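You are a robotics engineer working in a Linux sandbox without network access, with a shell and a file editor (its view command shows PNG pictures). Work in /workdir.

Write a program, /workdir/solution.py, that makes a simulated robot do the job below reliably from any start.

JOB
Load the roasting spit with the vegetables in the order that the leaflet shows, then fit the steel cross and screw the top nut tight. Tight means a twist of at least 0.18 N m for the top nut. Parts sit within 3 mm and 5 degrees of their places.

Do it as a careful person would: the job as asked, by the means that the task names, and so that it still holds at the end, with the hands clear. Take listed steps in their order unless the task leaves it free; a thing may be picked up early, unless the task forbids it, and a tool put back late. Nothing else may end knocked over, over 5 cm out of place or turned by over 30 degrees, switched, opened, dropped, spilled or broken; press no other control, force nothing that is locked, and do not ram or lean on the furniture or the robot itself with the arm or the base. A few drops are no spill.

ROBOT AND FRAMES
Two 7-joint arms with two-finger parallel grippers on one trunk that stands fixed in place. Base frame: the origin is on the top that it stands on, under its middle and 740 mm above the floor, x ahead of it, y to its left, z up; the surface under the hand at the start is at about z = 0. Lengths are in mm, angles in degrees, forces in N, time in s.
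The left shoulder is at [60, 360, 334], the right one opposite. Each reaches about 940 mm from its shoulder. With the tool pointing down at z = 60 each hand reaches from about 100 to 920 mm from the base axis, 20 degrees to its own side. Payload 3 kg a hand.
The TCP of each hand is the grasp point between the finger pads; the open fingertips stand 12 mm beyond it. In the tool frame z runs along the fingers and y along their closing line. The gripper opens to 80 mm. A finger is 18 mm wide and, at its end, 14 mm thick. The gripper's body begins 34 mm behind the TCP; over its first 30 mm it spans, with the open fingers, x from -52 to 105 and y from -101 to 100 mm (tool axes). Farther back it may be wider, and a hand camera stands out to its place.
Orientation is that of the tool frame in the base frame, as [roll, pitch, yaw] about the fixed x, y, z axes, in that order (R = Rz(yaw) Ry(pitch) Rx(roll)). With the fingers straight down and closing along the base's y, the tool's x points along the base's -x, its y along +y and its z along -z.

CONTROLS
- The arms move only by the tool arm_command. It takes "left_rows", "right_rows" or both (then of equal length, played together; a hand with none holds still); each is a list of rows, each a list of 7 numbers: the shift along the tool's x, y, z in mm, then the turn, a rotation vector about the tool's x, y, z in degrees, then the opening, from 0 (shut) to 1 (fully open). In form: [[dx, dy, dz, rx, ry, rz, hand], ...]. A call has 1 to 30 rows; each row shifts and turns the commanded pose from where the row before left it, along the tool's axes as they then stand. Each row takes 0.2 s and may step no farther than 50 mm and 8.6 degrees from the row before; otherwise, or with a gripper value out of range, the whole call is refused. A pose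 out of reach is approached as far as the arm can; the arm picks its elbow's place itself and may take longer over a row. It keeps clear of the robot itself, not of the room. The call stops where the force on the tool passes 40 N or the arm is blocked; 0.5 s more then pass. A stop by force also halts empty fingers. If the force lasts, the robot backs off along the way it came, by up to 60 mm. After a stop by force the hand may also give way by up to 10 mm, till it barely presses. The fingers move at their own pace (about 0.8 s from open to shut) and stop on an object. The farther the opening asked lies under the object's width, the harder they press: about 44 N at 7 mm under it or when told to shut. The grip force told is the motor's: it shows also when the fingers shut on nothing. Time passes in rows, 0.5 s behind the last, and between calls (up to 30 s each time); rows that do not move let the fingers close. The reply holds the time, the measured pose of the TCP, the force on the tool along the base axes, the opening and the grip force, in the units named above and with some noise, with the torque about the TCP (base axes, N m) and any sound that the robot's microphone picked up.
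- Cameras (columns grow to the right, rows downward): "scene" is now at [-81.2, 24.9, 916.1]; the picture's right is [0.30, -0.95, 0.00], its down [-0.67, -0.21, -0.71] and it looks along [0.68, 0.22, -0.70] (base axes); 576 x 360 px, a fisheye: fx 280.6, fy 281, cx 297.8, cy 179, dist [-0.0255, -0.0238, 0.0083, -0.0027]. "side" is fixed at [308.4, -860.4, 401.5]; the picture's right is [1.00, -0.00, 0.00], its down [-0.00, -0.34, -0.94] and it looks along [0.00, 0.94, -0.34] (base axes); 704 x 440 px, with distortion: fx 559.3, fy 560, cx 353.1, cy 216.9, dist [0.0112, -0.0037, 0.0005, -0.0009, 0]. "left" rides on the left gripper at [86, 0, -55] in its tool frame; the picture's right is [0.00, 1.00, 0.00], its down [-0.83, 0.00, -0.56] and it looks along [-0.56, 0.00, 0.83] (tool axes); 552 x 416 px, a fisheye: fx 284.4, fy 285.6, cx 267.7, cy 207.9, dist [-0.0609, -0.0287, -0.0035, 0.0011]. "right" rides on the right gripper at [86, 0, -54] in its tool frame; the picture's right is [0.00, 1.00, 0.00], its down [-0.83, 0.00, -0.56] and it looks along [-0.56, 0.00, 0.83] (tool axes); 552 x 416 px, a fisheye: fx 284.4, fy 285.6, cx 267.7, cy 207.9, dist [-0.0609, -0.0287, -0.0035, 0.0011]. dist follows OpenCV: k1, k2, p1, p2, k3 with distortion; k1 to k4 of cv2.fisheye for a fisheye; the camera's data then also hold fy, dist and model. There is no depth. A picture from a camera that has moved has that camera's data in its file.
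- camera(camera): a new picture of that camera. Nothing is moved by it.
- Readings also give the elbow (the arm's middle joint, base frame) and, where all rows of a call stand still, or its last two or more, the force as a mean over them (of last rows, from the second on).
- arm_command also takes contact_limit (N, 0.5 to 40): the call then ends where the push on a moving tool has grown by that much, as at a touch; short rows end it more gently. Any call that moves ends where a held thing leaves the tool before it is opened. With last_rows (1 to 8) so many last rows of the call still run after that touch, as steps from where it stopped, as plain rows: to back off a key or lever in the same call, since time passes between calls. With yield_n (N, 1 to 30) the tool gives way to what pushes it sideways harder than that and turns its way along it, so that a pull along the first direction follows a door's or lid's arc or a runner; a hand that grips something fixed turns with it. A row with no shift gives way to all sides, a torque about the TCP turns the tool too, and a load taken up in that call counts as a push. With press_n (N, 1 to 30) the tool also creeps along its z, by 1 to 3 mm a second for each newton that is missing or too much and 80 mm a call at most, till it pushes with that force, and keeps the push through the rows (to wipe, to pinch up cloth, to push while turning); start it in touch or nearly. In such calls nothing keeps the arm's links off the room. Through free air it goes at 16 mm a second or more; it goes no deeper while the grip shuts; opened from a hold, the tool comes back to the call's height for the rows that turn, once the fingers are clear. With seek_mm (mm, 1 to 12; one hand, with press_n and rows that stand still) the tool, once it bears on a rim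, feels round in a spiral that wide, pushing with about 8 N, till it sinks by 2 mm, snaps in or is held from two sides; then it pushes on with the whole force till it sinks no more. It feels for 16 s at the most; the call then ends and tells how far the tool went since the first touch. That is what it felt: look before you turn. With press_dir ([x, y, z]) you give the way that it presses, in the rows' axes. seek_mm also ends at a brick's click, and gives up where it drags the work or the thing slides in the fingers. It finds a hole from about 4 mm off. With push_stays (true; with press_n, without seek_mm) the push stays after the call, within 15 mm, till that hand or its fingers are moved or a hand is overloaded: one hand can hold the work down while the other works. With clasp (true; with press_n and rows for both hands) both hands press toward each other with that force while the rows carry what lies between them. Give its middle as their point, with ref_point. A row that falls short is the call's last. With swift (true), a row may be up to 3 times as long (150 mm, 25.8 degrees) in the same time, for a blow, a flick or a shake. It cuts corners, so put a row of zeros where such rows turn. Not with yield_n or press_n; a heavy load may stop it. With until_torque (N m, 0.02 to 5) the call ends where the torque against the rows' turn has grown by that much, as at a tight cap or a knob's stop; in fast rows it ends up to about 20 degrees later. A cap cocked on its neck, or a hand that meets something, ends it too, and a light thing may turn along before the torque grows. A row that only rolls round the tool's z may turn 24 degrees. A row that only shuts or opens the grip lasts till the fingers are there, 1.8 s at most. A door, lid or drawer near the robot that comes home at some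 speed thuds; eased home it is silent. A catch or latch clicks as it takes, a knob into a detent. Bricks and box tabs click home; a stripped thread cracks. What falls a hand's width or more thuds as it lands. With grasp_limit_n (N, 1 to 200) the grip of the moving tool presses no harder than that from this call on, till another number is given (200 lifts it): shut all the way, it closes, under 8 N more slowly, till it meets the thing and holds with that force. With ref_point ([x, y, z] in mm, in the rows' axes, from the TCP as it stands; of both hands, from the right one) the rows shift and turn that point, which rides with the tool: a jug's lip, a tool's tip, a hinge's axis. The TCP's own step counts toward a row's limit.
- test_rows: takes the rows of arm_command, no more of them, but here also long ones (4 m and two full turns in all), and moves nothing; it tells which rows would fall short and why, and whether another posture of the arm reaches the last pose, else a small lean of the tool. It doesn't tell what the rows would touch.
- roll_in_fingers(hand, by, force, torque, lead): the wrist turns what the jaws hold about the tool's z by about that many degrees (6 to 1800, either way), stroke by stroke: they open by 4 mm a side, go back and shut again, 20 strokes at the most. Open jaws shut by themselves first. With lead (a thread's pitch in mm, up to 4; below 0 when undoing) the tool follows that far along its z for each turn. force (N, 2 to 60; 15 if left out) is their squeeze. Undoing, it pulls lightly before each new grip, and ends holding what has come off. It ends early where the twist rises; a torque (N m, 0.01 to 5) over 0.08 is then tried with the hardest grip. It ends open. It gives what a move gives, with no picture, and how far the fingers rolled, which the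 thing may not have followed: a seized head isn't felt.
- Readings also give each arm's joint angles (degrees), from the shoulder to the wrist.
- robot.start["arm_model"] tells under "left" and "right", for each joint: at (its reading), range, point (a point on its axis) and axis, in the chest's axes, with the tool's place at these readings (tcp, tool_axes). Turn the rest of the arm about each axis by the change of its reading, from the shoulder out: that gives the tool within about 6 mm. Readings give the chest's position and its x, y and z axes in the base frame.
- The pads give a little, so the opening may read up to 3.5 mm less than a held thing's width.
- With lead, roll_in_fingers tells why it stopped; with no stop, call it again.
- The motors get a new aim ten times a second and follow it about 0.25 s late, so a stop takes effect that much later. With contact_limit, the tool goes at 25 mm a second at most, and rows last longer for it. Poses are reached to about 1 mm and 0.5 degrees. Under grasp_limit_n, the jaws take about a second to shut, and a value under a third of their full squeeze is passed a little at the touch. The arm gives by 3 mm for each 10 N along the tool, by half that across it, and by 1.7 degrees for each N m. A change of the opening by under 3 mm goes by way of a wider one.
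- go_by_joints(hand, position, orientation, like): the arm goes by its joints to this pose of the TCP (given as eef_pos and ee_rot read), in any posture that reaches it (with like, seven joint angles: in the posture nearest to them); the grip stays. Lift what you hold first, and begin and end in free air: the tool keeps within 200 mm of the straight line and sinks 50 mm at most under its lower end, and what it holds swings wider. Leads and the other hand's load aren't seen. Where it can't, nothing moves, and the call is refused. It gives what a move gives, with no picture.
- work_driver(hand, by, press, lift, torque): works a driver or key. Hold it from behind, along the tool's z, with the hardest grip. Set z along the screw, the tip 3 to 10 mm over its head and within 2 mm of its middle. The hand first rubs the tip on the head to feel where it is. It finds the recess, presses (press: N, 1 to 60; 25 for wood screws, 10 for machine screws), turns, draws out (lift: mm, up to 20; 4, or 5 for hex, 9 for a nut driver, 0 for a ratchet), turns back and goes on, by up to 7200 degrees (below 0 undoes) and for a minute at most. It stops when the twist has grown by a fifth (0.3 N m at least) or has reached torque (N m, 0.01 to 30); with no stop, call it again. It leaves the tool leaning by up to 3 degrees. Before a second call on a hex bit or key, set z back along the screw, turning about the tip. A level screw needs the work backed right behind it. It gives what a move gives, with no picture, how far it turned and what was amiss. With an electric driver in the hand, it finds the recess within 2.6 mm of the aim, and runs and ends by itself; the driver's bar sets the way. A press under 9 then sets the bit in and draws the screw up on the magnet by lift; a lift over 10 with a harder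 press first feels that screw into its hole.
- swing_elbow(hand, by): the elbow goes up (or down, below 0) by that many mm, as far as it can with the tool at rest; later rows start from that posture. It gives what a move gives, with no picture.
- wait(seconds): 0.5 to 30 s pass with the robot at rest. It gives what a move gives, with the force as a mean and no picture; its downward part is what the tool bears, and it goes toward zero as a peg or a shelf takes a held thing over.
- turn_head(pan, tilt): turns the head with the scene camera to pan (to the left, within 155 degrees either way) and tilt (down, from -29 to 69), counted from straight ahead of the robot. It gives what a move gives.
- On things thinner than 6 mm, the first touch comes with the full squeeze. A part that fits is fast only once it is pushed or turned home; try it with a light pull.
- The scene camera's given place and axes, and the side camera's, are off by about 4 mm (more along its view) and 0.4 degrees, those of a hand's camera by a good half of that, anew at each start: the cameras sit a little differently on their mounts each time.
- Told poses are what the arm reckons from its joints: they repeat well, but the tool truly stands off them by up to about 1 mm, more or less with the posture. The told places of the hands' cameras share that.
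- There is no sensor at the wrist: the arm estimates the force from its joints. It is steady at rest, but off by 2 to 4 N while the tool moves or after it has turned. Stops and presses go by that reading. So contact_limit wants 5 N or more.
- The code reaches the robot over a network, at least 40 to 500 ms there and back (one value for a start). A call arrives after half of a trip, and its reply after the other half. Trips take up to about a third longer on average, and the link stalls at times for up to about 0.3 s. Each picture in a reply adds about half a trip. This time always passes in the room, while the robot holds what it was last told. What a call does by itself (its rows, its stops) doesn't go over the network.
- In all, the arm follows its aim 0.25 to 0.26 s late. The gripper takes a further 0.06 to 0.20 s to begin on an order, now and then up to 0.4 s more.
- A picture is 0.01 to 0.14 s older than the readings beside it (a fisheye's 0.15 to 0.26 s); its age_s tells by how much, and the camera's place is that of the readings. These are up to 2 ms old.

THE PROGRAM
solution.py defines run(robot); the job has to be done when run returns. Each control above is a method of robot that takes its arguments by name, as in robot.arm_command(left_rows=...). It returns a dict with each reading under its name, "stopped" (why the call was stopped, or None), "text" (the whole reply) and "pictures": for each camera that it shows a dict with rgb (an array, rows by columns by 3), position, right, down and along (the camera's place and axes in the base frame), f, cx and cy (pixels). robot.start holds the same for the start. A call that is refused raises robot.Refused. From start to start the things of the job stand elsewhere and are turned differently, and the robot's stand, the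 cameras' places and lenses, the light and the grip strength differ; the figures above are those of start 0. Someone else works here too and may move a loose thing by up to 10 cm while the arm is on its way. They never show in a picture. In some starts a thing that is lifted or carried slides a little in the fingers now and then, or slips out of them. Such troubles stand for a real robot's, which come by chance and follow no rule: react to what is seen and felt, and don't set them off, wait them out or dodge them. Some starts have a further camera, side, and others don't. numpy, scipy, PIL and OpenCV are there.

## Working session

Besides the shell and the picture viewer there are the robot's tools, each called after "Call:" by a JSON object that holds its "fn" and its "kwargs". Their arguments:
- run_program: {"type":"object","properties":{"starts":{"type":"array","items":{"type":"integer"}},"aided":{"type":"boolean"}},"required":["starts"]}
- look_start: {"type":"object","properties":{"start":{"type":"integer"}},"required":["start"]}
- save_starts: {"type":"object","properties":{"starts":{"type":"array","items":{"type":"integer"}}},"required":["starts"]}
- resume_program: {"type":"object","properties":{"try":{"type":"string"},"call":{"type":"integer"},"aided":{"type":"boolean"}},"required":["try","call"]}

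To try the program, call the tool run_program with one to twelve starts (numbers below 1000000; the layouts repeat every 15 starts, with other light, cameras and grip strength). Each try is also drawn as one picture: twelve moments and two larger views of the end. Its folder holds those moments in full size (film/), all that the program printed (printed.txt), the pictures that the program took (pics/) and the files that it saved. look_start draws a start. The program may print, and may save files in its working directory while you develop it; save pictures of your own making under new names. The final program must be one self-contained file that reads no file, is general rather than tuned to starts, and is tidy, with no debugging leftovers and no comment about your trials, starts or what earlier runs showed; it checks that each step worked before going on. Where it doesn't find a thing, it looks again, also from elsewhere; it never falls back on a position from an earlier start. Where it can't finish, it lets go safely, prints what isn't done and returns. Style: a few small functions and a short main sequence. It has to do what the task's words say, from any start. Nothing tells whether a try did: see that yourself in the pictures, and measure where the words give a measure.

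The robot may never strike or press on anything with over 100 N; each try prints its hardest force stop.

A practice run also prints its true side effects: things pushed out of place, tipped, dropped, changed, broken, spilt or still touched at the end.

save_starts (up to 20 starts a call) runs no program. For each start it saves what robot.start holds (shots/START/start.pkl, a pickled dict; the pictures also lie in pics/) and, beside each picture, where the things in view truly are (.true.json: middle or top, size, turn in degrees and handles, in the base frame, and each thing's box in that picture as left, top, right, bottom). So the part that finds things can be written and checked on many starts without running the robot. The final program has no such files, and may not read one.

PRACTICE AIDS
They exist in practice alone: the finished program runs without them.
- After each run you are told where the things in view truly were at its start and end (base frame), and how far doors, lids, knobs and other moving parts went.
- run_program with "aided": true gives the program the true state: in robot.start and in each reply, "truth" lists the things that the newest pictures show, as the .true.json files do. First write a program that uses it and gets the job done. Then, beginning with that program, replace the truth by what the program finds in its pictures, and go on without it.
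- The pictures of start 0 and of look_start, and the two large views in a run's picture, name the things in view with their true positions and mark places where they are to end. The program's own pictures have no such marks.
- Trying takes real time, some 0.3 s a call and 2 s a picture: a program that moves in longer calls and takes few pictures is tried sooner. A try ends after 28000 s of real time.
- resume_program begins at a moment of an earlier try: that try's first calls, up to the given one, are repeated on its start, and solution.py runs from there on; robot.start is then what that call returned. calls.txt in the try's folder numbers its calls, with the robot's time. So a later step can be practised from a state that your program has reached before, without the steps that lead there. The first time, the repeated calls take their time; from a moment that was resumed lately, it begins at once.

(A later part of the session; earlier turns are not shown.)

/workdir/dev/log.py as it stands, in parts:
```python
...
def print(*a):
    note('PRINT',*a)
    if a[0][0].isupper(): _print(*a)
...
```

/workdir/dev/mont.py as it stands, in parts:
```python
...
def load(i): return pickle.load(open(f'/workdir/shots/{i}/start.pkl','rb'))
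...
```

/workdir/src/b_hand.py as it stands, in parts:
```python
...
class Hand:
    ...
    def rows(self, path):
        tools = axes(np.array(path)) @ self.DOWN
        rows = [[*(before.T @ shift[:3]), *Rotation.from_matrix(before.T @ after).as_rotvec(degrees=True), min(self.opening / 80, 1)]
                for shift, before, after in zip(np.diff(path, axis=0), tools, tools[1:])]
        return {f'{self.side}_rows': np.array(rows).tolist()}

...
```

```bash
cd /workdir && cat > dev/drags.py <<'E'
import pickle,glob,sys,numpy as np,re
np.set_printoptions(precision=1,suppress=True)
for d in sorted(glob.glob(f'/workdir/runs/{sys.argv[1]}_*')):
    L=[e for e in pickle.load(open(d+'/log.pkl','rb')) if e[1]=='arm_command']
    for a,b in zip(L,L[1:]):
        kw,r=b[2],b[3]; h='left' if 'left_rows' in kw else 'right'; rows=np.array(kw[h+'_rows']); hard='passed its limit' in r['text']
        if 'press_n' in kw and 'press_dir' not in kw or hard:
            print(d[-2:],b[0],h[0],'drag' if 'press_n' in kw else 'OTHER',rows[:,:3].sum(0),'went',np.subtract(r[h+'_eef_pos'],a[3][h+'_eef_pos']),'z0',a[3][h+'_eef_pos'][2],'F0',a[3][h+'_force'],'F',r[h+'_force'],'%.1fs'%(r['clock']-a[3]['clock']),re.findall('stopped in row \d+',r['text']))
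E
python dev/drags.py 032 2>/dev/null; for i in 5 8; do awk '/^INJECT/{f=1} f' runs/032_start$i/log.txt | grep "^[A-QS-Z]\|^inspected" | sed 's/  */ /g' | cut -c1-130; done
```

```text
t0 225 r drag [  -0.1 -100.     0.1] went [  3.1 -30.3   1.7] z0 18.1 F0 [1.4, -0.6, 8.4] F [0.3, 1.1, 0.7] 2.3s ['stopped in row 8']
t0 256 r drag [21.2 21.2  0. ] went [ 0.3 -2.1  0. ] z0 12.2 F0 [0.0, -0.2, 1.5] F [-3.1, -1.0, -0.3] 1.1s ['stopped in row 3']
t0 287 r drag [  0. -30.   0.] went [  0.8 -29.2  -0.2] z0 18.2 F0 [-0.4, -1.6, 7.1] F [1.1, 2.3, 7.7] 2.3s []
t0 317 r drag [ -0. -30.  -0.] went [  0.8 -30.2   0.1] z0 18.1 F0 [2.6, 0.6, 12.1] F [-1.9, 3.7, 8.8] 2.2s []
t1 223 r drag [ 0.1 30.  -0. ] went [ 2.9 29.9  0.1] z0 18.4 F0 [-1.0, -0.4, 7.4] F [-1.5, -2.9, 9.1] 2.3s []
t1 254 r drag [ -0. -30.   0.] went [0.5 9.3 0.2] z0 18.4 F0 [0.4, -1.7, 7.8] F [-0.9, -0.7, 0.9] 1.4s ['stopped in row 4']
t1 285 r drag [-30.  -0.   0.] went [ 2.3 29.1 -0.1] z0 18.3 F0 [0.6, -0.3, 7.3] F [0.2, -4.0, 7.2] 2.4s []
11 215 r drag [   0.1 -100.     0.1] went [  3.1 -31.2   0. ] z0 18.0 F0 [-1.8, -0.7, 8.0] F [-0.3, 0.5, -0.1] 2.2s ['stopped in row 8']
11 246 r drag [15. 26. -0.] went [ 0.3 -8.8 -4.4] z0 16.7 F0 [2.7, 0.6, 3.8] F [0.9, 0.3, -0.6] 1.4s ['stopped in row 4']
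11 278 r drag [  0. -60.  -0.] went [  3.  -59.1  -0.3] z0 18.2 F0 [-1.1, -1.6, 7.0] F [-0.9, 1.0, 7.5] 3.5s []
t3 226 r drag [  -0.  -100.    -0.1] went [ 16.  -97.2  -0.2] z0 18.1 F0 [-0.3, -0.4, 8.8] F [0.8, 2.6, 5.9] 5.0s []
t3 294 r OTHER [-0.   0.1 40. ] went [  0.8  30.  -24.6] z0 39.2 F0 [-2.8, -1.1, 2.1] F [-0.7, -1.9, 2.9] 3.9s ['stopped in row 15']
t4 217 r drag [   0.  -100.     0.1] went [ -2.6 -67.6  -0.2] z0 18.3 F0 [-1.2, -2.2, 6.8] F [0.4, -1.0, 1.4] 3.8s ['stopped in row 16']
t4 254 r drag [ -0. -30.  -0.] went [ -1.3 -29.5  -0.2] z0 18.2 F0 [-1.0, -2.8, 7.7] F [0.1, -0.2, 7.4] 2.2s []
t5 111 r drag [-30.  -0.   0.] went [-28.2  -4.2   0.1] z0 29.4 F0 [-1.4, -1.4, 8.5] F [2.3, 2.3, 6.2] 2.3s []
t6 227 r OTHER [-0.  -0.1 40. ] went [  6.4   1.5 -38.1] z0 51.7 F0 [-3.2, -0.3, 0.3] F [0.5, -0.4, -1.5] 3.6s ['stopped in row 15']
t9 108 r drag [-30.1 -51.9  -0. ] went [ -5.  -57.8  -0.4] z0 30.1 F0 [-1.3, 0.0, 8.2] F [1.3, 7.7, 9.8] 3.5s []
t9 271 l OTHER [-0.   0.3 40.2] went [  0.2   6.4 -39.2] z0 52.9 F0 [-1.8, -0.3, 0.9] F [0.5, -1.2, -1.0] 3.7s ['stopped in row 15']
INJECT 0 pan [284.1 86.6 125.2 157.5 12.1 7.1]
PRINT sleeve: it slipped out (injected)
inspected [329. 94.5 9. -81.5 0. 90. ] False 4
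DRAG right [329. 94.5 9. -81.5 0. 90. ] [299.4 90.1 30. 188.5 0. 0. ] [-29.7 -4.4 0. 0. 0. 0. ]
PRINT sleeve: it had to be dragged clear first
inspected [299.6 88.1 9. -82. 0. 90. ] False 4
PICK sleeve right [299.6 88.1 9. -82. 0. 90. ] [243.3 90.9 13.9 -2.9 10. 0. ] [ 54.7 0. -14.6 0. 80. 0. ]
PRINT sleeve: something is in the way of the fingers
inspected [299.6 88.6 9. -82. 0. 90. ] False 4
PICK sleeve right [299.6 88.6 9. -82. 0. 90. ] [243.3 91.4 13.9 -2.9 10. 0. ] [ 54.7 0. -14.6 0. 80. 0. ]
PRINT sleeve: something is in the way of the fingers
inspected [302.6 95. 2. -83. 0. 88.5] False 4
PICK sleeve right [302.6 95. 2. -83. 0. 88.5] [246.8 88.2 12.2 7. 8.5 0. ] [ 54.7 0. -14.6 0. 80. 0. ]
PRINT sleeve: something is in the way of the fingers
inspected [303.5 88.6 9. -82.5 0. 90. ] False 4
PICK sleeve right [303.5 88.6 9. -82.5 0. 90. ] [247.4 83.8 13.9 184.9 -10. -0. ] [-54.7 0. -14.6 -0. -80. -0. ]
SET DOWN [237.3 119.4 13.8 0. -10. 0. ]
inspected [180.9 123.3 9. 90.1 0. 90. ] False 4
PICK sleeve right [180.9 123.3 9. 90.1 0. 90. ] [183.1 123.3 13.7 180.1 26. 0. ] [-0. 0. -5. 0. 64. 0.]
SHOWN [ 0.5 0. -6.9 0. 63.8 0. ] [-1. 0. 0. 0. -0.2 0. ] 0.7966554707263649
INSERT sleeve right [351.8 -14.7 147. 64.2 -63.5 0. ] [-0.5 0. -6.9 0. 63.5 0. ]
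PICK skewer right [ 433. -214.6 81. -87.3 -1.1 -0.9] [ 433.9 -215.7 141. 62.7 0.5 1.3] [ 0. 0. -60. 0. 0. 0.]
INJECT 1 pan [356.9 89.9 132.2 142.3 13.4 3.7]
PRINT skewer: it slipped out (injected)
inspected [398.1 80.7 3. 67. 0. 90. ] False 4
inspected [404.3 74.8 3. 69.5 0. 90. ] False 4
inspected [404.2 74.3 3. 69. 0. 90. ] False 4
inspected [401.9 79.8 3. 68. 0. 90. ] False 4
PRINT FAILED no skewer is to be found within reach
PRINT Stopped: no skewer is to be found within reach. Not fitted: skewer, skewer, skewer, skewer
INJECT 4 rack [ 395.4 102.3 132.3 -106.5 -13.8 -0. ]
PRINT skewer: it slipped out (injected)
inspected [240.7 68.8 3. 25. 0. 90. ] True 4
inspected [450.2 222. 3. -40. 0. 90. ] True 4
inspected [378.9 55.7 3. -17.5 0. 90. ] True 4
inspected [375.3 44.3 3. -17.5 0. 90. ] True 4
PRINT FAILED no skewer is to be found within reach
PRINT Stopped: no skewer is to be found within reach. Not fitted: skewer
```

```bash
cd /workdir && grep -B2 "^inspected" runs/032_start8/log.txt | sed 's/  */ /g' | cut -c1-100; for i in 0 1 11 3 4 7; do echo "-- $i"; grep -m1 "^PICK sleeve" runs/032_start$i/log.txt | sed 's/  */ /g'| cut -c1-40; grep  "^DRAG" runs/032_start$i/log.txt | sed 's/  */ /g' | cut -c1-120; done; awk '/^INJECT/{f=1} f' runs/032_start7/log.txt | grep "^[A-QS-Z]\|^inspected" | sed 's/  */ /g' | cut -c1-110; grep -h -B1 "^inspected.*False" runs/032*/log.txt | grep "^R" | awk '{printf "%s:%s ",substr($2,1,2),$NF}'; echo;  grep -h -B1 "^inspected.*True" runs/03[012]*/log.txt runs/027*/log.txt | grep "^R" | awk '{printf "%s:%s ",substr($2,1,2),$NF}'
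```

```text
R skewer 4 [238.5 80.8 3. 23. 0. 90. ] 0.19
R skewer 4 [241.2 69.1 -1. 20. 0. 97.5] 0.2
inspected [240.7 68.8 3. 25. 0. 90. ] True 4
--
R skewer 4 [445.5 262.5 3. -28.5 0. 90. ] 0.16
R skewer 4 [438.7 248. 7. -26. 0. 61.5] 0.19
inspected [450.2 222. 3. -40. 0. 90. ] True 4
--
R skewer 4 [379.4 55.6 3. -15. 0. 90. ] 0.24
R skewer 4 [378.9 55.7 3. -15.5 0. 88.5] 0.22
inspected [378.9 55.7 3. -17.5 0. 90. ] True 4
--
R skewer 4 [378.2 55.9 3. -16.5 0. 90. ] 0.24
R skewer 4 [377.6 51.9 5. -16.5 0. 87. ] 0.27
inspected [375.3 44.3 3. -17.5 0. 90. ] True 4
-- 0
PICK sleeve right [ 428.8 -395.1 101.5 -
DRAG right [ 464. -315.3 3. 2. 0. 90. ] [ 470. -345.1 18. 2. 0. 0. ] [ 3.5 -99.9 0. 0. 0. 0. ]
DRAG right [ 468.4 -367. 3. 2.5 0. 90. ] [ 473.9 -429.7 18. 137.5 0. 0. ] [ 1.3 -30. 0. 0. 0. 0. ]
DRAG right [ 467.6 -349. 3. 2.5 0. 90. ] [ 469. -288.9 18. 2.5 0. 0. ] [ 1.3 -30. 0. 0. 0. 0. ]
DRAG right [ 468.5 -371. 3. 2.5 0. 90. ] [ 475.1 -430.8 18. 2.5 0. 0. ] [ 1.3 -30. 0. 0. 0. 0. ]
-- 1
PICK sleeve right [ 389.7 -399.2 101.5 8
DRAG right [ 441.8 -282.7 3. -4.5 0. 90. ] [ 441.1 -342.8 18. -4.5 0. 0. ] [ 2.4 29.9 0. 0. 0. 0. ]
DRAG right [ 445.1 -260.8 3. -5. 0. 90. ] [ 452.7 -231.4 18. 175. 0. 0. ] [ 2.6 29.9 0. 0. 0. 0. ]
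DRAG right [ 445.7 -258.9 3. -4.5 0. 90. ] [ 450.8 -195.1 18. 85.5 0. 0. ] [ 2.4 29.9 0. 0. 0. 0. ]
-- 11
PICK sleeve right [ 431.2 -341.2 101.5 -
DRAG right [ 464.4 -250.3 3. 2.5 0. 90. ] [ 470.7 -280. 18. 2.5 0. 0. ] [ 4.4 -99.9 0. 0. 0. 0. ]
DRAG right [ 469.4 -302. 3. 3. 0. 90. ] [ 477. -364.2 18. 153. 0. 0. ] [ 1.6 -30. 0. 0. 0. 0. ]
DRAG right [ 468.7 -284. 3. 3. 0. 90. ] [ 469.5 -223.9 18. 3. 0. 0. ] [ 3.1 -59.9 0. 0. 0. 0. ]
-- 3
PICK sleeve right [ 414.4 -356.7 101.5 -
DRAG right [ 443.4 -267.6 3. 9.5 0. 90. ] [ 443.4 -298. 18. 9.5 0. 0. ] [ 16.5 -98.6 0. 0. 0. 0. ]
-- 4
PICK sleeve right [ 425.8 -257.8 101.5 8
DRAG right [ 469.6 -188.8 3. -3.5 0. 90. ] [ 472.7 -219. 18. -3.5 0. 0. ] [ -6.1 -99.8 0. 0. 0. 0. ]
DRAG right [ 468.8 -240.8 3. -4. 0. 90. ] [ 468.6 -301. 18. -4. 0. 0. ] [ -2.1 -29.9 0. 0. 0. 0. ]
-- 7
PICK sleeve right [432.2 -62.9 101.5 -87
INJECT 4 pan [375.8 376.5 132.7 -85.4 -12.2 -7.1]
PRINT skewer: it slipped out (injected)
inspected [409.6 344.9 3. 39. 0. 90. ] False 4
inspected [409.6 344.9 3. 39. 0. 90. ] False 4
inspected [412.1 341.7 3. 39. 0. 90. ] False 4
inspected [410.7 345.7 3. 39.5 0. 90. ] False 4
PICK skewer left [410.7 345.7 3. 39.5 0. 90. ] [382. 385.5 11.2 -54.2 1. -0. ] [49. 0. -5.9 0. 89. 0. ]
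PRINT skewer: things are not where they were seen before
inspected [410.3 345.4 3. 39. 0. 90. ] False 4
inspected [409.5 344.7 3. 39. 0. 90. ] False 4
inspected [409.9 345.1 3. 39.5 0. 90. ] False 4
PICK skewer left [409.9 345.1 3. 39.5 0. 90. ] [377.1 390.6 11.2 -54.2 1. -0. ] [56. 0. -6. 0. 89. 0.]
SET DOWN [ 374.1 -126.3 15. -180. 1. 0. ]
inspected [ 318.9 -126.3 3. 90.5 0. 90. ] False 4
PICK skewer left [ 318.9 -126.3 3. 90.5 0. 90. ] [ 276.8 -124. 13.7 -3.1 26. -0. ] [ 36. 0. -22.5 0. 64. 0. ]
SHOWN [ 33.6 0. -29.5 0. 64.3 0. ] [0. 0. 0. 0. 0. 0.] 0.7006782793232202
INSERT skewer left [366.5 214.2 130.6 -47.3 -64.3 0. ] [ 33.6 0. -29.5 0. 64.3 0. ]
PRINT Done: the spit is loaded and its nut is tight.
sk:0.62 sk:0.51 sk:0.59 sk:0.64 sk:0.64 sk:0.52 sk:0.57 sk:0.57 sk:0.6 sk:0.5 sk:0.49 sk:0.56 sk:0.6 sk:0.52 sk:0.63 sk:0.9 sk:0.39 sk:0.48 sk:0.49 sl:0.72 sl:0.74 sl:0.74 sl:0.75 sl:0.74 sl:0.89 sk:0.34 sk:0.35 sk:0.34 sk:0.34 sk:0.68 sk:0.86 sk:0.64 sk:0.63 sk:0.63 sk:0.65 sk:0.64 sk:0.62 sk:0.63 sk:0.86 sl:0.92 sl:0.9 sl:0.94 sk:0.64 sk:0.83 sk:0.83 
sk:0.2 sk:0.19 sk:0.22 sk:0.27 
```

```bash
cd /workdir; cat mk.sh; wc -l src/*; cat src/b_hand.py
```

```text
#!/bin/sh
cd /workdir; cat src/a_vision.py src/b_hand.py src/c_table.py src/d_job.py $* dev/log.py > solution.py; python -m py_compile solution.py
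  349 src/a_vision.py
  350 src/b_hand.py
  227 src/c_table.py
  300 src/d_job.py
 1226 total


# ---------------------------------------------------------------- moving

class Setback(Exception):
    """A step did not work and is to be tried again."""


class Stuck(Exception):
    """The job cannot go on."""


class Hand:
    """One arm. It keeps count of its commanded pose, since rows are steps from that pose."""

    DOWN = np.diag([-1.0, 1, -1])
    CAMERA = np.array([-85.7, 0, 55])
    FINGER = np.array([[(-9, 0, -12), (9, 14, 34)], [(-11, 0, 10), (11, 28, 34)]])      # boxes round one half of the hand
    BODY = np.array([[(-20, 0, 34), (20, 101, 100)], [(-31, 0, 43), (31, 101, 100)],
                     [(-115, 0, 50), (52, 20, 95)], [(-50, 0, 100), (50, 50, 295)]])
    WRIST_RADIUS = 85

    def __init__(self, robot, side, table):
        self.robot, self.side, self.table, self.reply = robot, side, table, robot.start
        self.mirror = 1 if side == 'right' else -1
        self.shoulder = np.add(robot.start['chest position'], robot.start['arm_model'][side]['point'][0])
        table.trunk.append(rod(92, 0, 400, at=self.shoulder[:2]))
        self.pose = self.measured()
        self.opening = self.reading('gripper_width')
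        self.camera_error = pose()
        self.pan = None     # the pan's pose as this arm reckons it
        self.load = None    # the thing in the fingers
        self.held = None    # its pose in the hand's frame
        self.grasp = None   # the pose at which the hand took it
        self.blocked = []   # poses that the arm stopped short of

    def reading(self, name):
        return self.reply[f'{self.side}_{name}']

    def measured(self):
        tool = Rotation.from_euler('xyz', self.reading('ee_rot'), degrees=True).as_matrix()
        return self.unwound(pose_of(self.reading('eef_pos'), tool @ self.DOWN))

    def bearing(self, p):
        return heading(p[:2] - self.shoulder[:2])

    def twist(self, p):
        """How far the wrist is turned from the middle of its range."""
        return p[YAW] - self.bearing(p) - 40 * self.mirror

    def unwound(self, p):
        """The same pose with the least twist."""
        return p - pose(0, 0, 0, 360 * round(self.twist(p) / 360))

    def wrist(self, p):
        up, outward = axes(p)[:, 2], np.r_[polar(1, self.bearing(p)), 0]
        across = outward - up * (up @ outward)
        return p[:3] + 207 * up - 88 * across / np.linalg.norm(across)

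    def within_walls(self, p):
        corners = [(x, y, z) for box in [*self.FINGER + [0, 40, 0], *self.BODY] for x in box[:, X] for y in (-box[1, Y], box[1, Y]) for z in box[:, Z]]
        return self.table.encloses(np.r_[placed(corners, p), self.wrist(p) + self.WRIST_RADIUS * np.r_[np.eye(3), -np.eye(3)]]).all()

    def reaches(self, p):
        """Whether the arm can come down on this pose with its elbow up, and clear of the walls."""
        wrist = self.wrist(p) - self.shoulder
        if np.hypot(*wrist[:2]) < 222 or np.linalg.norm(wrist) > 700 or wrist[Z] < 105 - self.shoulder[Z] or abs(self.twist(p)) > 128:
            return False
        lifted = complex(np.hypot(*wrist[:2]), wrist[Z] + self.lifted(p)[Z] - p[Z])
        elbow = 327 * np.cos(np.angle(lifted) + np.arccos(min((abs(lifted) ** 2 + 327 ** 2 - 393 ** 2) / (654 * abs(lifted)), 1)))
        to_the_left = elbow * wrist[Y] / lifted.real + 0.8 * max(330 - abs(lifted), 0)      # a folded arm turns its elbow out
        return self.table.encloses(self.shoulder + [[0, to_the_left + 85, 0]]).all() and self.within_walls(p)

    def room(self, p, points, opening):
        """The distance of each point from the hand and wrist at this pose."""
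        boxes = np.r_[self.FINGER + [0, opening / 2, 0], self.BODY]
        local = axes(p).T @ (points - p[:3]).T
        local[Y] = abs(local[Y])
        room = np.linalg.norm(points - self.wrist(p), axis=1) - self.WRIST_RADIUS
        near = (abs(local[X] + 30) < 125) & (local[Y] < 140) & (local[Z] > -50)
        gaps = local[:, near] - np.clip(local[:, near], boxes[:, 0, :, None], boxes[:, 1, :, None])
        room[near] = np.minimum(room[near], (gaps ** 2).sum(axis=1).min(axis=0) ** 0.5)
        return room

    def path(self, way, step, turn):
        """Poses from the present one through those of the way, on arcs round the shoulder."""
        path = [self.pose]
        for goal in way:
            start = path[-1]
            here, there = (complex(*(p[:2] - self.shoulder[:2])) for p in (start, goal))
            length = np.hypot(abs(np.log(there / here)) * max(abs(here), abs(there)), goal[Z] - start[Z])
            count = int(max(length / step, np.linalg.norm((goal - start)[3:]) / turn)) + 1
            for share in np.arange(1, count + 1) / count:
                spot = complex(*self.shoulder[:2]) + here * (there / here) ** share
                path.append(np.r_[spot.real, spot.imag, (start + (goal - start) * share)[2:]])
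        return path

    def rows(self, path):
        tools = axes(np.array(path)) @ self.DOWN
        rows = [[*(before.T @ shift[:3]), *Rotation.from_matrix(before.T @ after).as_rotvec(degrees=True), min(self.opening / 80, 1)]
                for shift, before, after in zip(np.diff(path, axis=0), tools, tools[1:])]
        return {f'{self.side}_rows': np.array(rows).tolist()}

    def can_go(self, *way):
        if any(np.linalg.norm(p - q) < 30 for q in self.blocked for p in self.path(way, 30, 15)[2:]):
            return False
        return 'fall short' not in self.robot.test_rows(**self.rows(self.path(way, 150, 45)))['text']

    def first_in_reach(self, poses):
        return next((p for p in itertools.islice(poses, 8) if self.can_go(*self.route(p), hover(p), self.lifted(hover(p)))), None)

    def take_reply(self, reply):
        """Bring the counted pose toward the measured one; tells whether the call ran to its end."""
        self.reply = reply
        arrived = not reply['stopped'] and 'out of reach' not in reply['text']
        error = self.measured() - self.pose
        self.pose = self.pose + error * np.where(arrived & (abs(error) < [2, 2, 2, 1, 1, 1]), 0.2, 1)
        if self.load:
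            self.load.pose = joined(self.pose, self.held)
            if not self.feels(self.load.shape):
                self.load = None
                raise Setback('it slipped out of the fingers')
        return arrived

    def try_move(self, *way, step=45, **options):
        way += way[-1:]
        while way:
            path = self.path(way, step, 7.5)
            path, way = path[:31], path[31:]
            reply = self.robot.arm_command(**self.rows(path), **options)
            self.pose = path[-1]
            if not self.take_reply(reply):
                return False
        return True

    def move(self, *way, **options):
        if not self.try_move(*way, **options):
            self.blocked.append(way[-1])
            raise (Setback if len(self.blocked) < 6 else Stuck)(f'the {self.side} arm stopped short')

    def feel_way(self, goal, slack):
        """Go gently toward the goal till something is in the way; tells whether the hand got within slack of it."""
        while True:
            start = self.pose
            self.try_move(goal, step=3, contact_limit=9)
            if np.linalg.norm((goal - self.pose)[:3]) < slack:
                return True
            if np.linalg.norm((start - self.pose)[:3]) < 3:
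                return False

    def press(self, force, **options):
        self.try_move(self.pose, press_n=force, press_dir=(-axes(self.pose)[2] @ self.DOWN).tolist(), **options)

    def lifted(self, p):
        """The same pose, high enough for the hand and its load to clear everything on the table."""
        hang = np.linalg.norm(self.held[:3]) + self.load.shape.height / 2 - 30 if self.load else 0
        return raised(p, max(SAFE + max(hang, 2 * abs(p[TILT]) - 60, 0) - p[Z], 0))

    def route(self, goal):
        """Up, across and down; where that is too tight, the hand turns upright over the middle of the table."""
        way = [self.lifted(self.pose), self.lifted(goal)]
        across = self.path(way, 50, 15)[len(self.path(way[:1], 50, 15)):-1]
        if self.table.pan is not None and not self.table.has_room(self, *across):
            way[1:1] = [pose(430, self.table.pan[Y] - 100 * self.mirror, p[Z], p[YAW]) for p in way]
        return way + [goal]

    def travel(self, goal):
        """Go in stages, shorter ones where a drifting elbow would soon meet a wall."""
        roomy = self.table.walls and self.table.encloses(self.shoulder + [[0, 280, 0]]).all()
        for stage in self.path(self.route(goal), 300, 360 if roomy else 60):
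            if abs(stage - self.pose).max() > 1:
                self.move(stage, step=45 if stage[Z] > SAFE - 5 else 28)
                self.right_elbow()

    def right_elbow(self):
        """Undo the sideways drift of the elbow that rows bring about, and a flip of the wrist."""
        base, shoulder, drift, elbow, forearm, wrist, flange = self.reading('joint angles')
        flip = 180 * round(forearm / 240)
        if (abs(drift) > (12 if abs(self.pose[TILT]) < 45 else 70) or flip) and self.pose[Z] > self.lifted(self.pose)[Z] - 5:
            like = [(base + drift + 180) % 360 - 180, shoulder * np.cos(np.radians(drift)), 0, elbow,
                    forearm - flip, -wrist if flip else wrist, flange + flip]
            if (abs(drift) > 70 or flip) and self.pose[Z] < 400:    # the hand dips on a long way by the joints
                self.try_move(raised(self.pose, 100))
            with contextlib.suppress(self.robot.Refused):
                self.take_reply(self.robot.go_by_joints(
                    hand=self.side, position=self.reading('eef_pos'), orientation=self.reading('ee_rot'), like=like))

    def back_off(self):
        if not self.load and not self.opening:
            self.grip(self.reading('gripper_width') + PLAY)
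        self.right_elbow()
        self.travel(self.lifted(self.pose))

    def park(self):
        self.travel(pose(self.shoulder[X] + 450, self.shoulder[Y], 730, 0, 20))

    def grip(self, opening):
        self.opening = opening
        self.take_reply(self.robot.arm_command(**self.rows([self.pose] * 2)))

    def feels(self, shape):
        return 0.85 * shape.width - 2 < self.reading('gripper_width') < shape.width + 3

    def take(self, thing, grasp):
        self.move(hover(grasp), hover(grasp, 40))
        if not self.feel_way(grasp, 7):
            raise Setback('something is in the way of the fingers')
        self.grip(0)
        if not self.feels(thing.shape):
            raise Setback('the fingers missed it')
        self.load, self.held, self.grasp = thing, squared(joined(inverse(self.measured()), thing.pose), thing.shape), grasp
        thing.lost = thing.taken = True
        note('load', self.held)
        if thing.shape in RODS and not tipped(thing.pose):    # plumb, it comes off the rack without binding
            foot = joined(thing.pose, pose(0, 0, -thing.shape.height / 2))
            self.move(self.unwound(joined(pose(*foot[:4]), joined(inverse(foot), grasp))))

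    def drag(self, start, end):
        """Press on what lies under the first pose with shut fingers, and draw it along to the second."""
        self.opening = 1
        self.travel(hover(start))
        if self.feel_way(start, 25):
            self.press(8)
            self.try_move(self.pose + end - start, step=5, press_n=8)
        self.move(hover(self.pose), step=25)

    def let_go(self):
        self.load = None
        if not self.opening:
            self.grip(self.reading('gripper_width') + PLAY)
        self.move(hover(self.pose), step=25)

    def set_down(self, goal):
        self.travel(raised(goal, 60))
        if not self.feel_way(goal, 18):
            raise Setback('something is in the way where it was to be set down')
        self.load.lost = False
        self.let_go()

    def lower(self, goal, seek):
        """Lower the load to the goal, feeling for the hole where it bears on a rim."""
        for _ in range(3):
            if self.feel_way(goal, 18 if self.load.shape in RODS + VEGETABLES else 3):
                return
            rim = self.pose[Z]
            self.press(8, seek_mm=seek)
            if self.pose[Z] > rim - 1:
                break
            goal = pose(*self.pose[:2], min(goal[Z], self.pose[Z]), *goal[3:])
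        raise Setback('it does not go home')

    def tighten(self):
        self.press(6)
        self.load, self.opening = None, NUT.width + PLAY
        for _ in range(5):
            self.take_reply(self.robot.roll_in_fingers(hand=self.side, by=1080, force=20, torque=0.3, lead=1.25))
            if 'rose to the torque' in self.reply['text']:
                return
            if self.reading('gripper_width') < NUT.width / 2:
                raise Setback('it fell off the post')
        raise Stuck('the nut does not get tight')

    def slid(self, slides):
        """The poses of the load after each of some shifts and turns in the fingers."""
        return np.c_[placed([self.held[:3]], slides)[:, 0], (self.held + slides)[:, 3:]]

    def load_has_slid(self, picture):
        """Whether the load shows clearly better elsewhere in the fingers than where it was; takes note of that."""
        slides = around(pose(), (X, 8, 1), (Z, 14, 1), (TILT, 25, 1))
        if self.load.shape.period:
            slides = np.r_[slides, around(pose(), (X, 3, 1), (Z, 5, 1), (TILT, 4, 1), (YAW, 10, 1))]
        scores = picture.within(self.measured()).match(self.load.shape, self.slid(slides))
        slid = scores.max() > scores[(abs(slides) < pose(3, 1, 3, 2, 5, 1)).all(axis=1)].max() + 0.1
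        note('held', self.load.shape.name, self.held, slides[scores.argmax()], scores.max(), slid)
        if slid:
            self.held = self.slid(slides)[scores.argmax()]
        return slid

    def show_rod(self, other):
        """Hold a rod upright before the other hand's camera, which sees how far it has swung in the fingers."""
        show = self.lifted(self.unwound(pose(450, -50 * self.mirror, 0, 180 * (self.held[TILT] > 0), -self.held[TILT])))
        if self.can_go(*self.route(show)):
            self.travel(show)
            try:
                other.travel(pose(450, 170 * self.mirror, show[Z] + 100, -90 * self.mirror, 30))
                picture = other.look().within(self.measured())
            finally:
                other.park()
            slides = around(pose(), (X, 1, 1), (Z, 1, 1), (TILT, 25, 0.25))
            scores = picture.match(self.load.shape, self.slid(slides))
            note('SHOWN', self.held, slides[scores.argmax()], scores.max())
            if scores.max() > 0.28:
                self.held = self.slid(slides)[scores.argmax()]

    def look(self):
        picture = Picture(self.robot.camera(camera=self.side)['pictures'][self.side])
        return picture.moved(placed([self.CAMERA], self.measured())[0], picture.axes).corrected(self.camera_error)

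    def view(self, spot, yaw, tilt, aside=0, above=0):
        """The pose from which the camera has a spot of the table in the clear part of its picture."""
        p = raised(self.lifted(pose(0, 0, 0, yaw, tilt)), above)
        camera = placed([self.CAMERA], p)[0]
        p[:2] = spot[:2] - camera[:2] - polar(camera[Z] * np.tan(np.radians(tilt + 21)), yaw) + polar(aside, yaw + 90)
        return self.unwound(p)


def hover(p, by=60):
    return p + pose(*axes(p)[:, 2] * by)


def holds(shape):
    """The poses that a thing can have in the hand's frame when it is taken."""
    hands = [pose(0, 0, shape.pinch, 0, tilt) for tilt in (-80, -64, -54, -46, -40, -32, -24, -12, 0, 20, 30, 40, 60, 80)]
    hands += [pose(0, 0, along, 0, tilt) for along in (40, 20, 0) for tilt in (-80, -64, 60, 80) if shape in RODS]
    hands += [pose(0, 0, 0, 0, 0, 90)] if shape in VEGETABLES else []
    return [inverse(hover(p, 5)) for p in hands]


def awkward_holds(shape):
    """Further holds, for a rod that has fallen into a tight spot."""
    return [inverse(hover(pose(0, 0, along, 0, tilt), 5)) for along in np.linspace(0, shape.height / 2 - 5, 11)
            for tilt in (-89, -77, -66, -54, -42, 42, 54, 66, 77) if shape in RODS]


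def lean(held):
    """The least tilt at which a thing in this hold can be set on the table."""
    return np.clip(-held[TILT], -50, 26) + held[TILT]


def can_stand(shape, held):
    return shape not in RODS and abs(lean(held)) + abs(held[ROLL]) < 17


def approaches(thing, held):
    """The poses of a hand that holds a thing in this way, each with a measure of how far askew it is."""
    if abs(held[ROLL]) > 45 and tipped(thing.pose):     # a vegetable held crosswise is only shifted, so any approach will do
        yaw = heading(axes(thing.pose)[:, 2])
        return [(hover(pose(*thing.pose[:3], yaw + turn, tilt), 5), abs((turn + 45) % 90 - 45) / 30 + abs(tilt) / 200)
                for turn in range(0, 360, 10) for tilt in (-50, -40, -25, 0, 25)]
    return [(joined(joined(thing.pose, pose(0, 0, 0, spin, 0, flip)), inverse(held)), 0)
            for spin in range(0, 360, thing.shape.period or 15) for flip in (0, 180)]


def squared(p, shape):
    """The pose of a thing in the hand once the fingers have centred it."""
    up = axes(p)[:, 2]
    if abs(up[Y]) > 0.25 and shape in VEGETABLES:
        return pose(p[X], 0, p[Z], 0, 0, 90)
    tilted = pose(p[X], 0, p[Z], 0, np.degrees(np.arctan(-up[X] / up[Z])))
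    return joined(tilted, pose(0, 0, 0, (joined(inverse(tilted), p)[YAW] + 45) % 90 - 45 if shape.period else 0))
```

```bash
cd /workdir; cat src/c_table.py
```

```text
# ---------------------------------------------------------------- what is on the table

STOCK = {BOARD: 1, RACK: 1, SLEEVE: 1, SKEWER: 4, POTATO: 4, CARROT: 4, ONION: 4, CROSS: 1, NUT: 1}
NOWHERE = pose(-9999)
RACK_SLOTS = {SLEEVE: ([82], 34), SKEWER: ([-85, -45, -5, 35], 6)}     # places along the rack, height of the foot


@dataclass(eq=False)
class Thing:
    shape: Shape
    pose: np.ndarray
    lost: bool = False      # not seen at that pose any more
    taken: bool = False     # it has been in the fingers
    pictures: list = None   # the last close pictures of it

    def points(self):
        return placed(np.concatenate(self.shape.pieces)[1::4], self.pose)

    def opening(self):
        """How wide the fingers open for it; a fallen rod often lies close to other things."""
        return self.shape.width + (PLAY / 2 if fallen_rod(self.shape, self.pose) else PLAY)


def mouth(shape):
    """The height at which the foot of a part meets the spit."""
    return SOCKET_TOP if shape is SKEWER else SKEWER_TOP if shape in VEGETABLES else POST_TOP


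class Table:
    """The pan, the parts fitted to it (in the pan's frame) and the loose things, as last seen."""

    def __init__(self):
        self.pan, self.walls, self.fitted = None, None, []
        self.loose = [Thing(shape, NOWHERE, lost=True) for shape, count in STOCK.items() for _ in range(count)]
        self.trunk = [rod(45, 0, 400)]
        self.tried = []     # hand poses already used for the present part

    def all(self, *shapes, lost=(False, True)):
        return [thing for thing in self.loose if thing.shape in shapes and thing.lost in lost]

    def known(self, *shapes):
        return self.all(*shapes, lost=[False])

    def missing(self, shape):
        return self.all(shape, lost=[True])

    def spit(self):
        """The shape of the pan with what shows of its load from above."""
        tops = {tuple(socket): [ring] for socket, ring in zip(SOCKETS, PAN.pieces[1:])}
        for part in self.fitted:
            if part.shape in VEGETABLES:
                tops[tuple(part.pose[:2])] = [placed(piece, part.pose) for piece in part.shape.pieces[:2]]
        return replace(PAN, pieces=sum(tops.values(), PAN.pieces[:1] + [POST] * (not self.fitted)))

    def level(self, points):
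        """The height of the surface under each point."""
        level = np.where(apart(points, self.pan) < PAN.width / 2, PAN_FLOOR, 0.0)
        for thing in self.all(BOARD, RACK):
            inside = abs(placed(points[:, :3], inverse(thing.pose))) < thing.shape.pieces[0].max(axis=0)
            level[inside[:, X] & inside[:, Y]] = thing.shape.height
        return level

    def standing(self, shape, centre, reach):
        """The poses round the centre in which a thing may stand, and the coordinates that one picture tells."""
        step = reach / (45 if shape in (BOARD, RACK) else 75)
        poses = around(pose(*centre[:2]), (X, reach, step), (Y, reach, step), (YAW, shape.period / 2, 4))
        poses[:, Z] = self.level(poses) + shape.height / 2 if shape not in (BOARD, RACK) else shape.height / 2
        return poses, range(6) if shape is CROSS else (X, Y, YAW)

    def racked(self, shape, centre, reach):
        slots, foot = RACK_SLOTS[shape]
        feet = [joined(rack.pose, pose(x, 0, foot - RACK.height / 2)) for rack in self.all(RACK) for x in np.outer(slots, (1, -1)).flat]
        poses = np.reshape([around(p, (Y, 2, 1), (X, 2, 1), (TILT, 2, 1), (ROLL, 2, 1)) for p in feet if apart(p, centre) < 2 * reach], (-1, 6))
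        return np.c_[placed([[0, 0, shape.height / 2]], poses)[:, 0], poses[:, 3:]] if len(poses) else poses, (TILT, ROLL)

    def lying(self, shape, centre, reach):
        across, along, turn = (2, 12, 2.5) if shape in RODS else (3, 3, 15)
        poses = alongside(pose(*centre[:2], 0, 0, 0, 90), (X, reach, across), (Y, reach, along), (YAW, 90, turn))
        poses = poses[apart(poses, centre) < reach]
        poses[:, Z] = self.level(poses) + shape.width / 2
        return poses, (X, Y, YAW)

    def find_pan(self, picture):
        """Find the pan and the leaflet behind it in a picture of the whole table."""
        for self.pan in find([picture], replace(PAN, least=0.6), (around(pose(300, 100), (X, 210, 5), (Y, 500, 5), (YAW, 45, 5)), (X, Y, YAW))):
            self.walls = 736, self.pan[Y] + 555, self.pan[Y] - 700
            behind = around(pose(610, self.pan[Y] + 40, 127, 0, 55), (X, 60, 5), (Y, 150, 5), (YAW, 8, 2), (TILT, 8, 2))
            self.loose += [Thing(EASEL, p) for p in find([picture], LEAFLET, (behind, (X, Y, YAW, TILT)))]
        return self.pan is not None

    def update(self, picture, centre, reach, first=False):
        """Find anew the things round the centre, and those that are missing."""
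        astray = [thing.shape for thing in self.loose if thing.lost and not first or thing.taken or tipped(thing.pose)]
        for thing in self.loose:
            thing.lost |= apart(thing.pose, centre) + thing.shape.radius < reach and picture.shows(thing.points())
        for shape in filter(self.missing, STOCK):
            missing, rests = self.missing(shape), [self.racked if shape in RODS else self.standing]
            if shape in astray and shape in RODS + VEGETABLES:
                rests += [self.standing] * (shape is SLEEVE) + [self.lying]
            guesses = [self.likely(picture, shape, *rest(shape, centre, reach)) for rest in rests]
            found = find([self.unexplained(picture) if shape in astray and shape in RODS else picture], shape, *guesses, most=len(missing))
            for p, thing in zip(*linear_sum_assignment(np.reshape([apart(p, t.pose) ** 0.5 for p in found for t in missing], (-1, len(missing))))):
                missing[thing].pose, missing[thing].lost = found[p], False

    def pinpoint(self, thing, pictures):
        """Fix the pose of a thing with close pictures from two or more sides."""
        shape, p, free = thing.shape, thing.pose, (X, Y, Z, YAW, ROLL)
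        if shape in RODS and tipped(p):
            rough = pose(*p[:2], 27, heading(axes(p)[:, 2]) + 90, 0, 90)
            guesses = [(alongside(rough, (X, 24, 2), (Z, 24, 3), (YAW, 12, 2), (ROLL, 21, 3)), free)]
            for _ in range(3):
                guesses = [(alongside(line, (X, 3, 1), (Y, 16, 4), (Z, 6, 2), (YAW, 2, 1), (ROLL, 6, 1.5)), free)
                           for guess in guesses for line, _ in fits(pictures, shape, *guess)[:1]]
            for line in [poses.mean(axis=0) for poses, _ in guesses]:
                flat = pose(*line[:2], self.level(line[None])[0] + shape.width / 2, line[YAW], 0, 90)
                guesses.insert(0, (alongside(flat, (X, 8, 0.5), (Y, 16, 4), (YAW, 2, 0.5)), free))
        elif shape is SKEWER:
            guesses = [(self.racked(shape, p, 10)[0], (X, Y, TILT, ROLL))]
        elif shape is SLEEVE:
            guesses = [(around(pose(*p[:4]), (X, 9, 1), (Y, 9, 1), (TILT, 2, 1), (ROLL, 2, 1)), (X, Y, TILT, ROLL))]
        elif shape in VEGETABLES:
            guesses = [(around(pose(*p[:4]), (X, 6, 1), (Y, 6, 1), (Z, 10, 2)), (X, Y, Z))]
            for ball, _ in fits(pictures, shape, around(pose(*p[:4], 0, 90), (X, 8, 2), (Y, 8, 2), (Z, 9, 3), (YAW, 90, 30)), free):
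                guesses.append((around(pose(*ball[:4], 0, 55), (X, 2, 1.5), (Y, 2, 1.5), (Z, 2, 2), (YAW, 180, 6), (ROLL, 35, 5)), free))
        elif shape is CROSS:
            guesses = [(around(p, (X, 6, 1), (Y, 6, 1), (Z, 10, 2)), range(6))]
        else:
            guesses = [(around(p, (X, 6, 1), (Y, 6, 1)), (X, Y))]
        found = find(pictures, shape, *guesses)
        thing.pose, thing.lost = (found[0], False) if found else (p, True)

    def unexplained(self, picture, but=None):
        """The picture without the edges of what is known, which could pass for those of a fallen rod."""
        clouds = [placed(piece, self.pan) for piece in PAN.pieces + [POST, round_body((94, PAN_FLOOR)), round_body((98, 0))]]
        clouds += [placed(part.points(), self.pan) for part in self.fitted]
        for thing in self.known(*STOCK):
            pieces = np.split(thing.shape.pieces[0], 2) if thing.shape in (BOARD, RACK) else thing.shape.pieces
            clouds += [placed(piece, thing.pose) for piece in pieces if thing is not but]
        return picture.without(clouds, self.trunk + [thing.points() for thing in self.all(EASEL)])

    def likely(self, picture, shape, poses, free):
        """Leave out the poses that are taken, hidden, off the work place or without the shape's colour, and rods seen end-on."""
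        taken = [thing.pose for thing in self.known(shape, SLEEVE, CROSS)] + [joined(self.pan, pose(*at)) for at in SOCKETS + [(0, 0)]]
        for sight in (joined(self.pan, part.pose)[:3] - picture.position for part in self.fitted if part.shape is shape):
            taken.append(picture.position + sight * (PAN_FLOOR + shape.height / 2 - picture.position[Z]) / sight[Z])
        end_on = (apart(poses, picture.position) < 45) & (poses[:, ROLL] < 45) & (shape in RODS)
        poses = poses[(picture.coloured(shape, poses[:, :3]) > 0.3) & self.encloses(poses) & (poses[:, X] > 100) & ~end_on]
        return poses[np.min([apart(poses, p) for p in taken], axis=0) > 25], free

    def obstacles(self, but=None):
        """Clouds of points to keep clear of."""
        spit = PAN.pieces + [POST] + [part.points() for part in self.fitted]
        pegs = [placed(rod(4, 17, 49, at=(x, 0))[::10], rack.pose) for rack in self.all(RACK) for x in (-82, 82)]
        return [placed(points, self.pan) for points in spit] + [t.points() for t in self.loose if t is not but and t.pose[Z] < 150] + pegs + self.trunk

    def encloses(self, points):
        """Whether each point is in the work place: it has walls behind and on the left, and other things on the right."""
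        back, left, right = self.walls
        return (points[:, X] < back) & (points[:, Y] < left) & ((points[:, Y] > right) | (points[:, Z] > 300))

    def tries(self, p):
        return sum(np.linalg.norm(p - q) < 40 for q in self.tried)

    def has_room(self, hand, *poses):
        points = np.concatenate(self.obstacles())
        return all(hand.within_walls(p) and hand.room(p, points, opening).min() > 15 for p in poses for opening in (0, 80))

    def hand_poses(self, hand, thing, held, slack=0):
        """The poses at which a hand has room to hold a thing in this way, the best first."""
        clouds, opening, options = self.obstacles(but=thing), thing.opening(), []
        points, starts = np.concatenate(clouds), np.cumsum([0] + [len(cloud) for cloud in clouds[:-1]])
        for p, skew in approaches(thing, held):
            p = hand.unwound(p)
            if abs(p[ROLL]) < 17 + slack and abs(p[TILT] + 11) < (62 if p[Z] > 100 else 40) + slack and hand.reaches(p) and hand.within_walls(hover(p)):
                levels = self.level(placed([(x, y, 0) for x in (-11, 11) for y in (-28, 28)], p))
                lift = max(levels.max() + abs(axes(p)[2]) @ [9, opening / 2 + 14, 12] - 1 - p[Z], 0)      # the fingertips may just touch down
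                p = raised(p, lift)
                room = np.minimum(*(hand.room(q, points, opening) for q in (p, hover(p))))
                room[points[:, Z] < levels.max() + 1] = np.inf
                crowding = np.exp(-np.minimum.reduceat(room, starts) / 8).sum() + self.tries(p)
                if room.min() > 3 - slack / 2 and lift + abs(p[ROLL]) / 3 < 10 + slack / 2:
                    options.append((crowding + abs(hand.twist(p) + 20 * hand.mirror) / 400 + abs(p[ROLL]) / 15 + skew + np.ptp(levels) / 8, p))
        return [p for _, p in sorted(options, key=lambda option: option[0])]

    def strokes(self, hand, thing, shift):
        """The poses from which shut fingers have room to drag a lying rod lengthwise by this shift, the best first."""
        points, body = np.concatenate(self.obstacles(but=thing)), thing.points()
        level, track = self.level(body).min(), np.linspace(body + shift[:3] / 4, body + shift[:3], 30)[..., :2]
        points = points[points[:, Z] > level + 1]
        if KDTree(points[points[:, Z] > body[:, Z].max() - thing.shape.width / 2, :2]).query(track)[0].min() < 1:
            return
        middle = pose(*thing.pose[:2], level + thing.shape.width + 12, heading(shift))
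        stances = (0, 0, 5), (-4, 0, 5), (4, 0, 5), (-5, 0, 1), (5, 0, 1), (-5, 8, 1)
        for (aside, tilt, margin), along, turn in itertools.product(stances, (30, 60, 0, -30, -60), range(0, 360, 15)):
            start = hand.unwound(joined(joined(middle, pose(along, 0, 0, turn)), pose(aside, 0, 0, 0, tilt)))
            stroke = np.linspace(start, start + shift, 6)
            if not self.tries(start) and all(hand.room(p, points, 0).min() > margin and hand.reaches(p) for p in stroke):
                yield start

    def adjusted(self, hand, thing, held, grasp):
        """A planned grasp, brought up to date with what was last seen."""
        grasps = [p for p in self.hand_poses(hand, thing, held, slack=5) if np.linalg.norm(p - grasp) < 30]
        if thing.lost or not grasps:
            raise Setback('things are not where they were seen before')
        return min(grasps, key=lambda p: np.linalg.norm(p - grasp))

    def seatings(self, hand, part, held):
        """The poses at which a hand can let go of a part on the spit, with the spike short of its palm."""
        seat = joined(self.pan, part.pose)
        short = max(mouth(part.shape) - 29 - joined(seat, inverse(held))[Z], 5 if part.shape is NUT else 0.5)
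        if part.shape is NUT and abs(held[TILT]) > 6:
            return []
        return self.hand_poses(hand, Thing(part.shape, raised(seat, short)), held)

    def free_spots(self, hand, thing):
        """Poses like that of the thing on level spots that have room for it, the nearest to the pan first."""
        spots = around(pose(*self.pan[:2], 0, *thing.pose[3:]), (X, 200, 28), (Y, 450, 28))
        spots = spots[(spots[:, X] > 180) & (apart(spots, hand.shoulder) > 240) & (apart(spots, hand.shoulder) < 720)]
        points, body = np.concatenate(self.obstacles()), thing.points() - thing.pose[:3]
        others = KDTree(points[(points[:, Z] > BOARD.height) | (self.level(points) != BOARD.height), :2])
        for spot in spots[np.argsort(apart(spots, self.pan))]:
            levels = self.level(body + spot[:3])
            untried = all(apart(spot, p) > 40 for p in self.tried)
            if untried and np.ptp(levels) == 0 and levels[0] <= BOARD.height and others.query(body[:, :2] + spot[:2])[0].min() > 15:
                yield raised(spot, levels[0] + max(-body[:, Z].min(), axes(spot)[2, 2] * thing.shape.height / 2))
```

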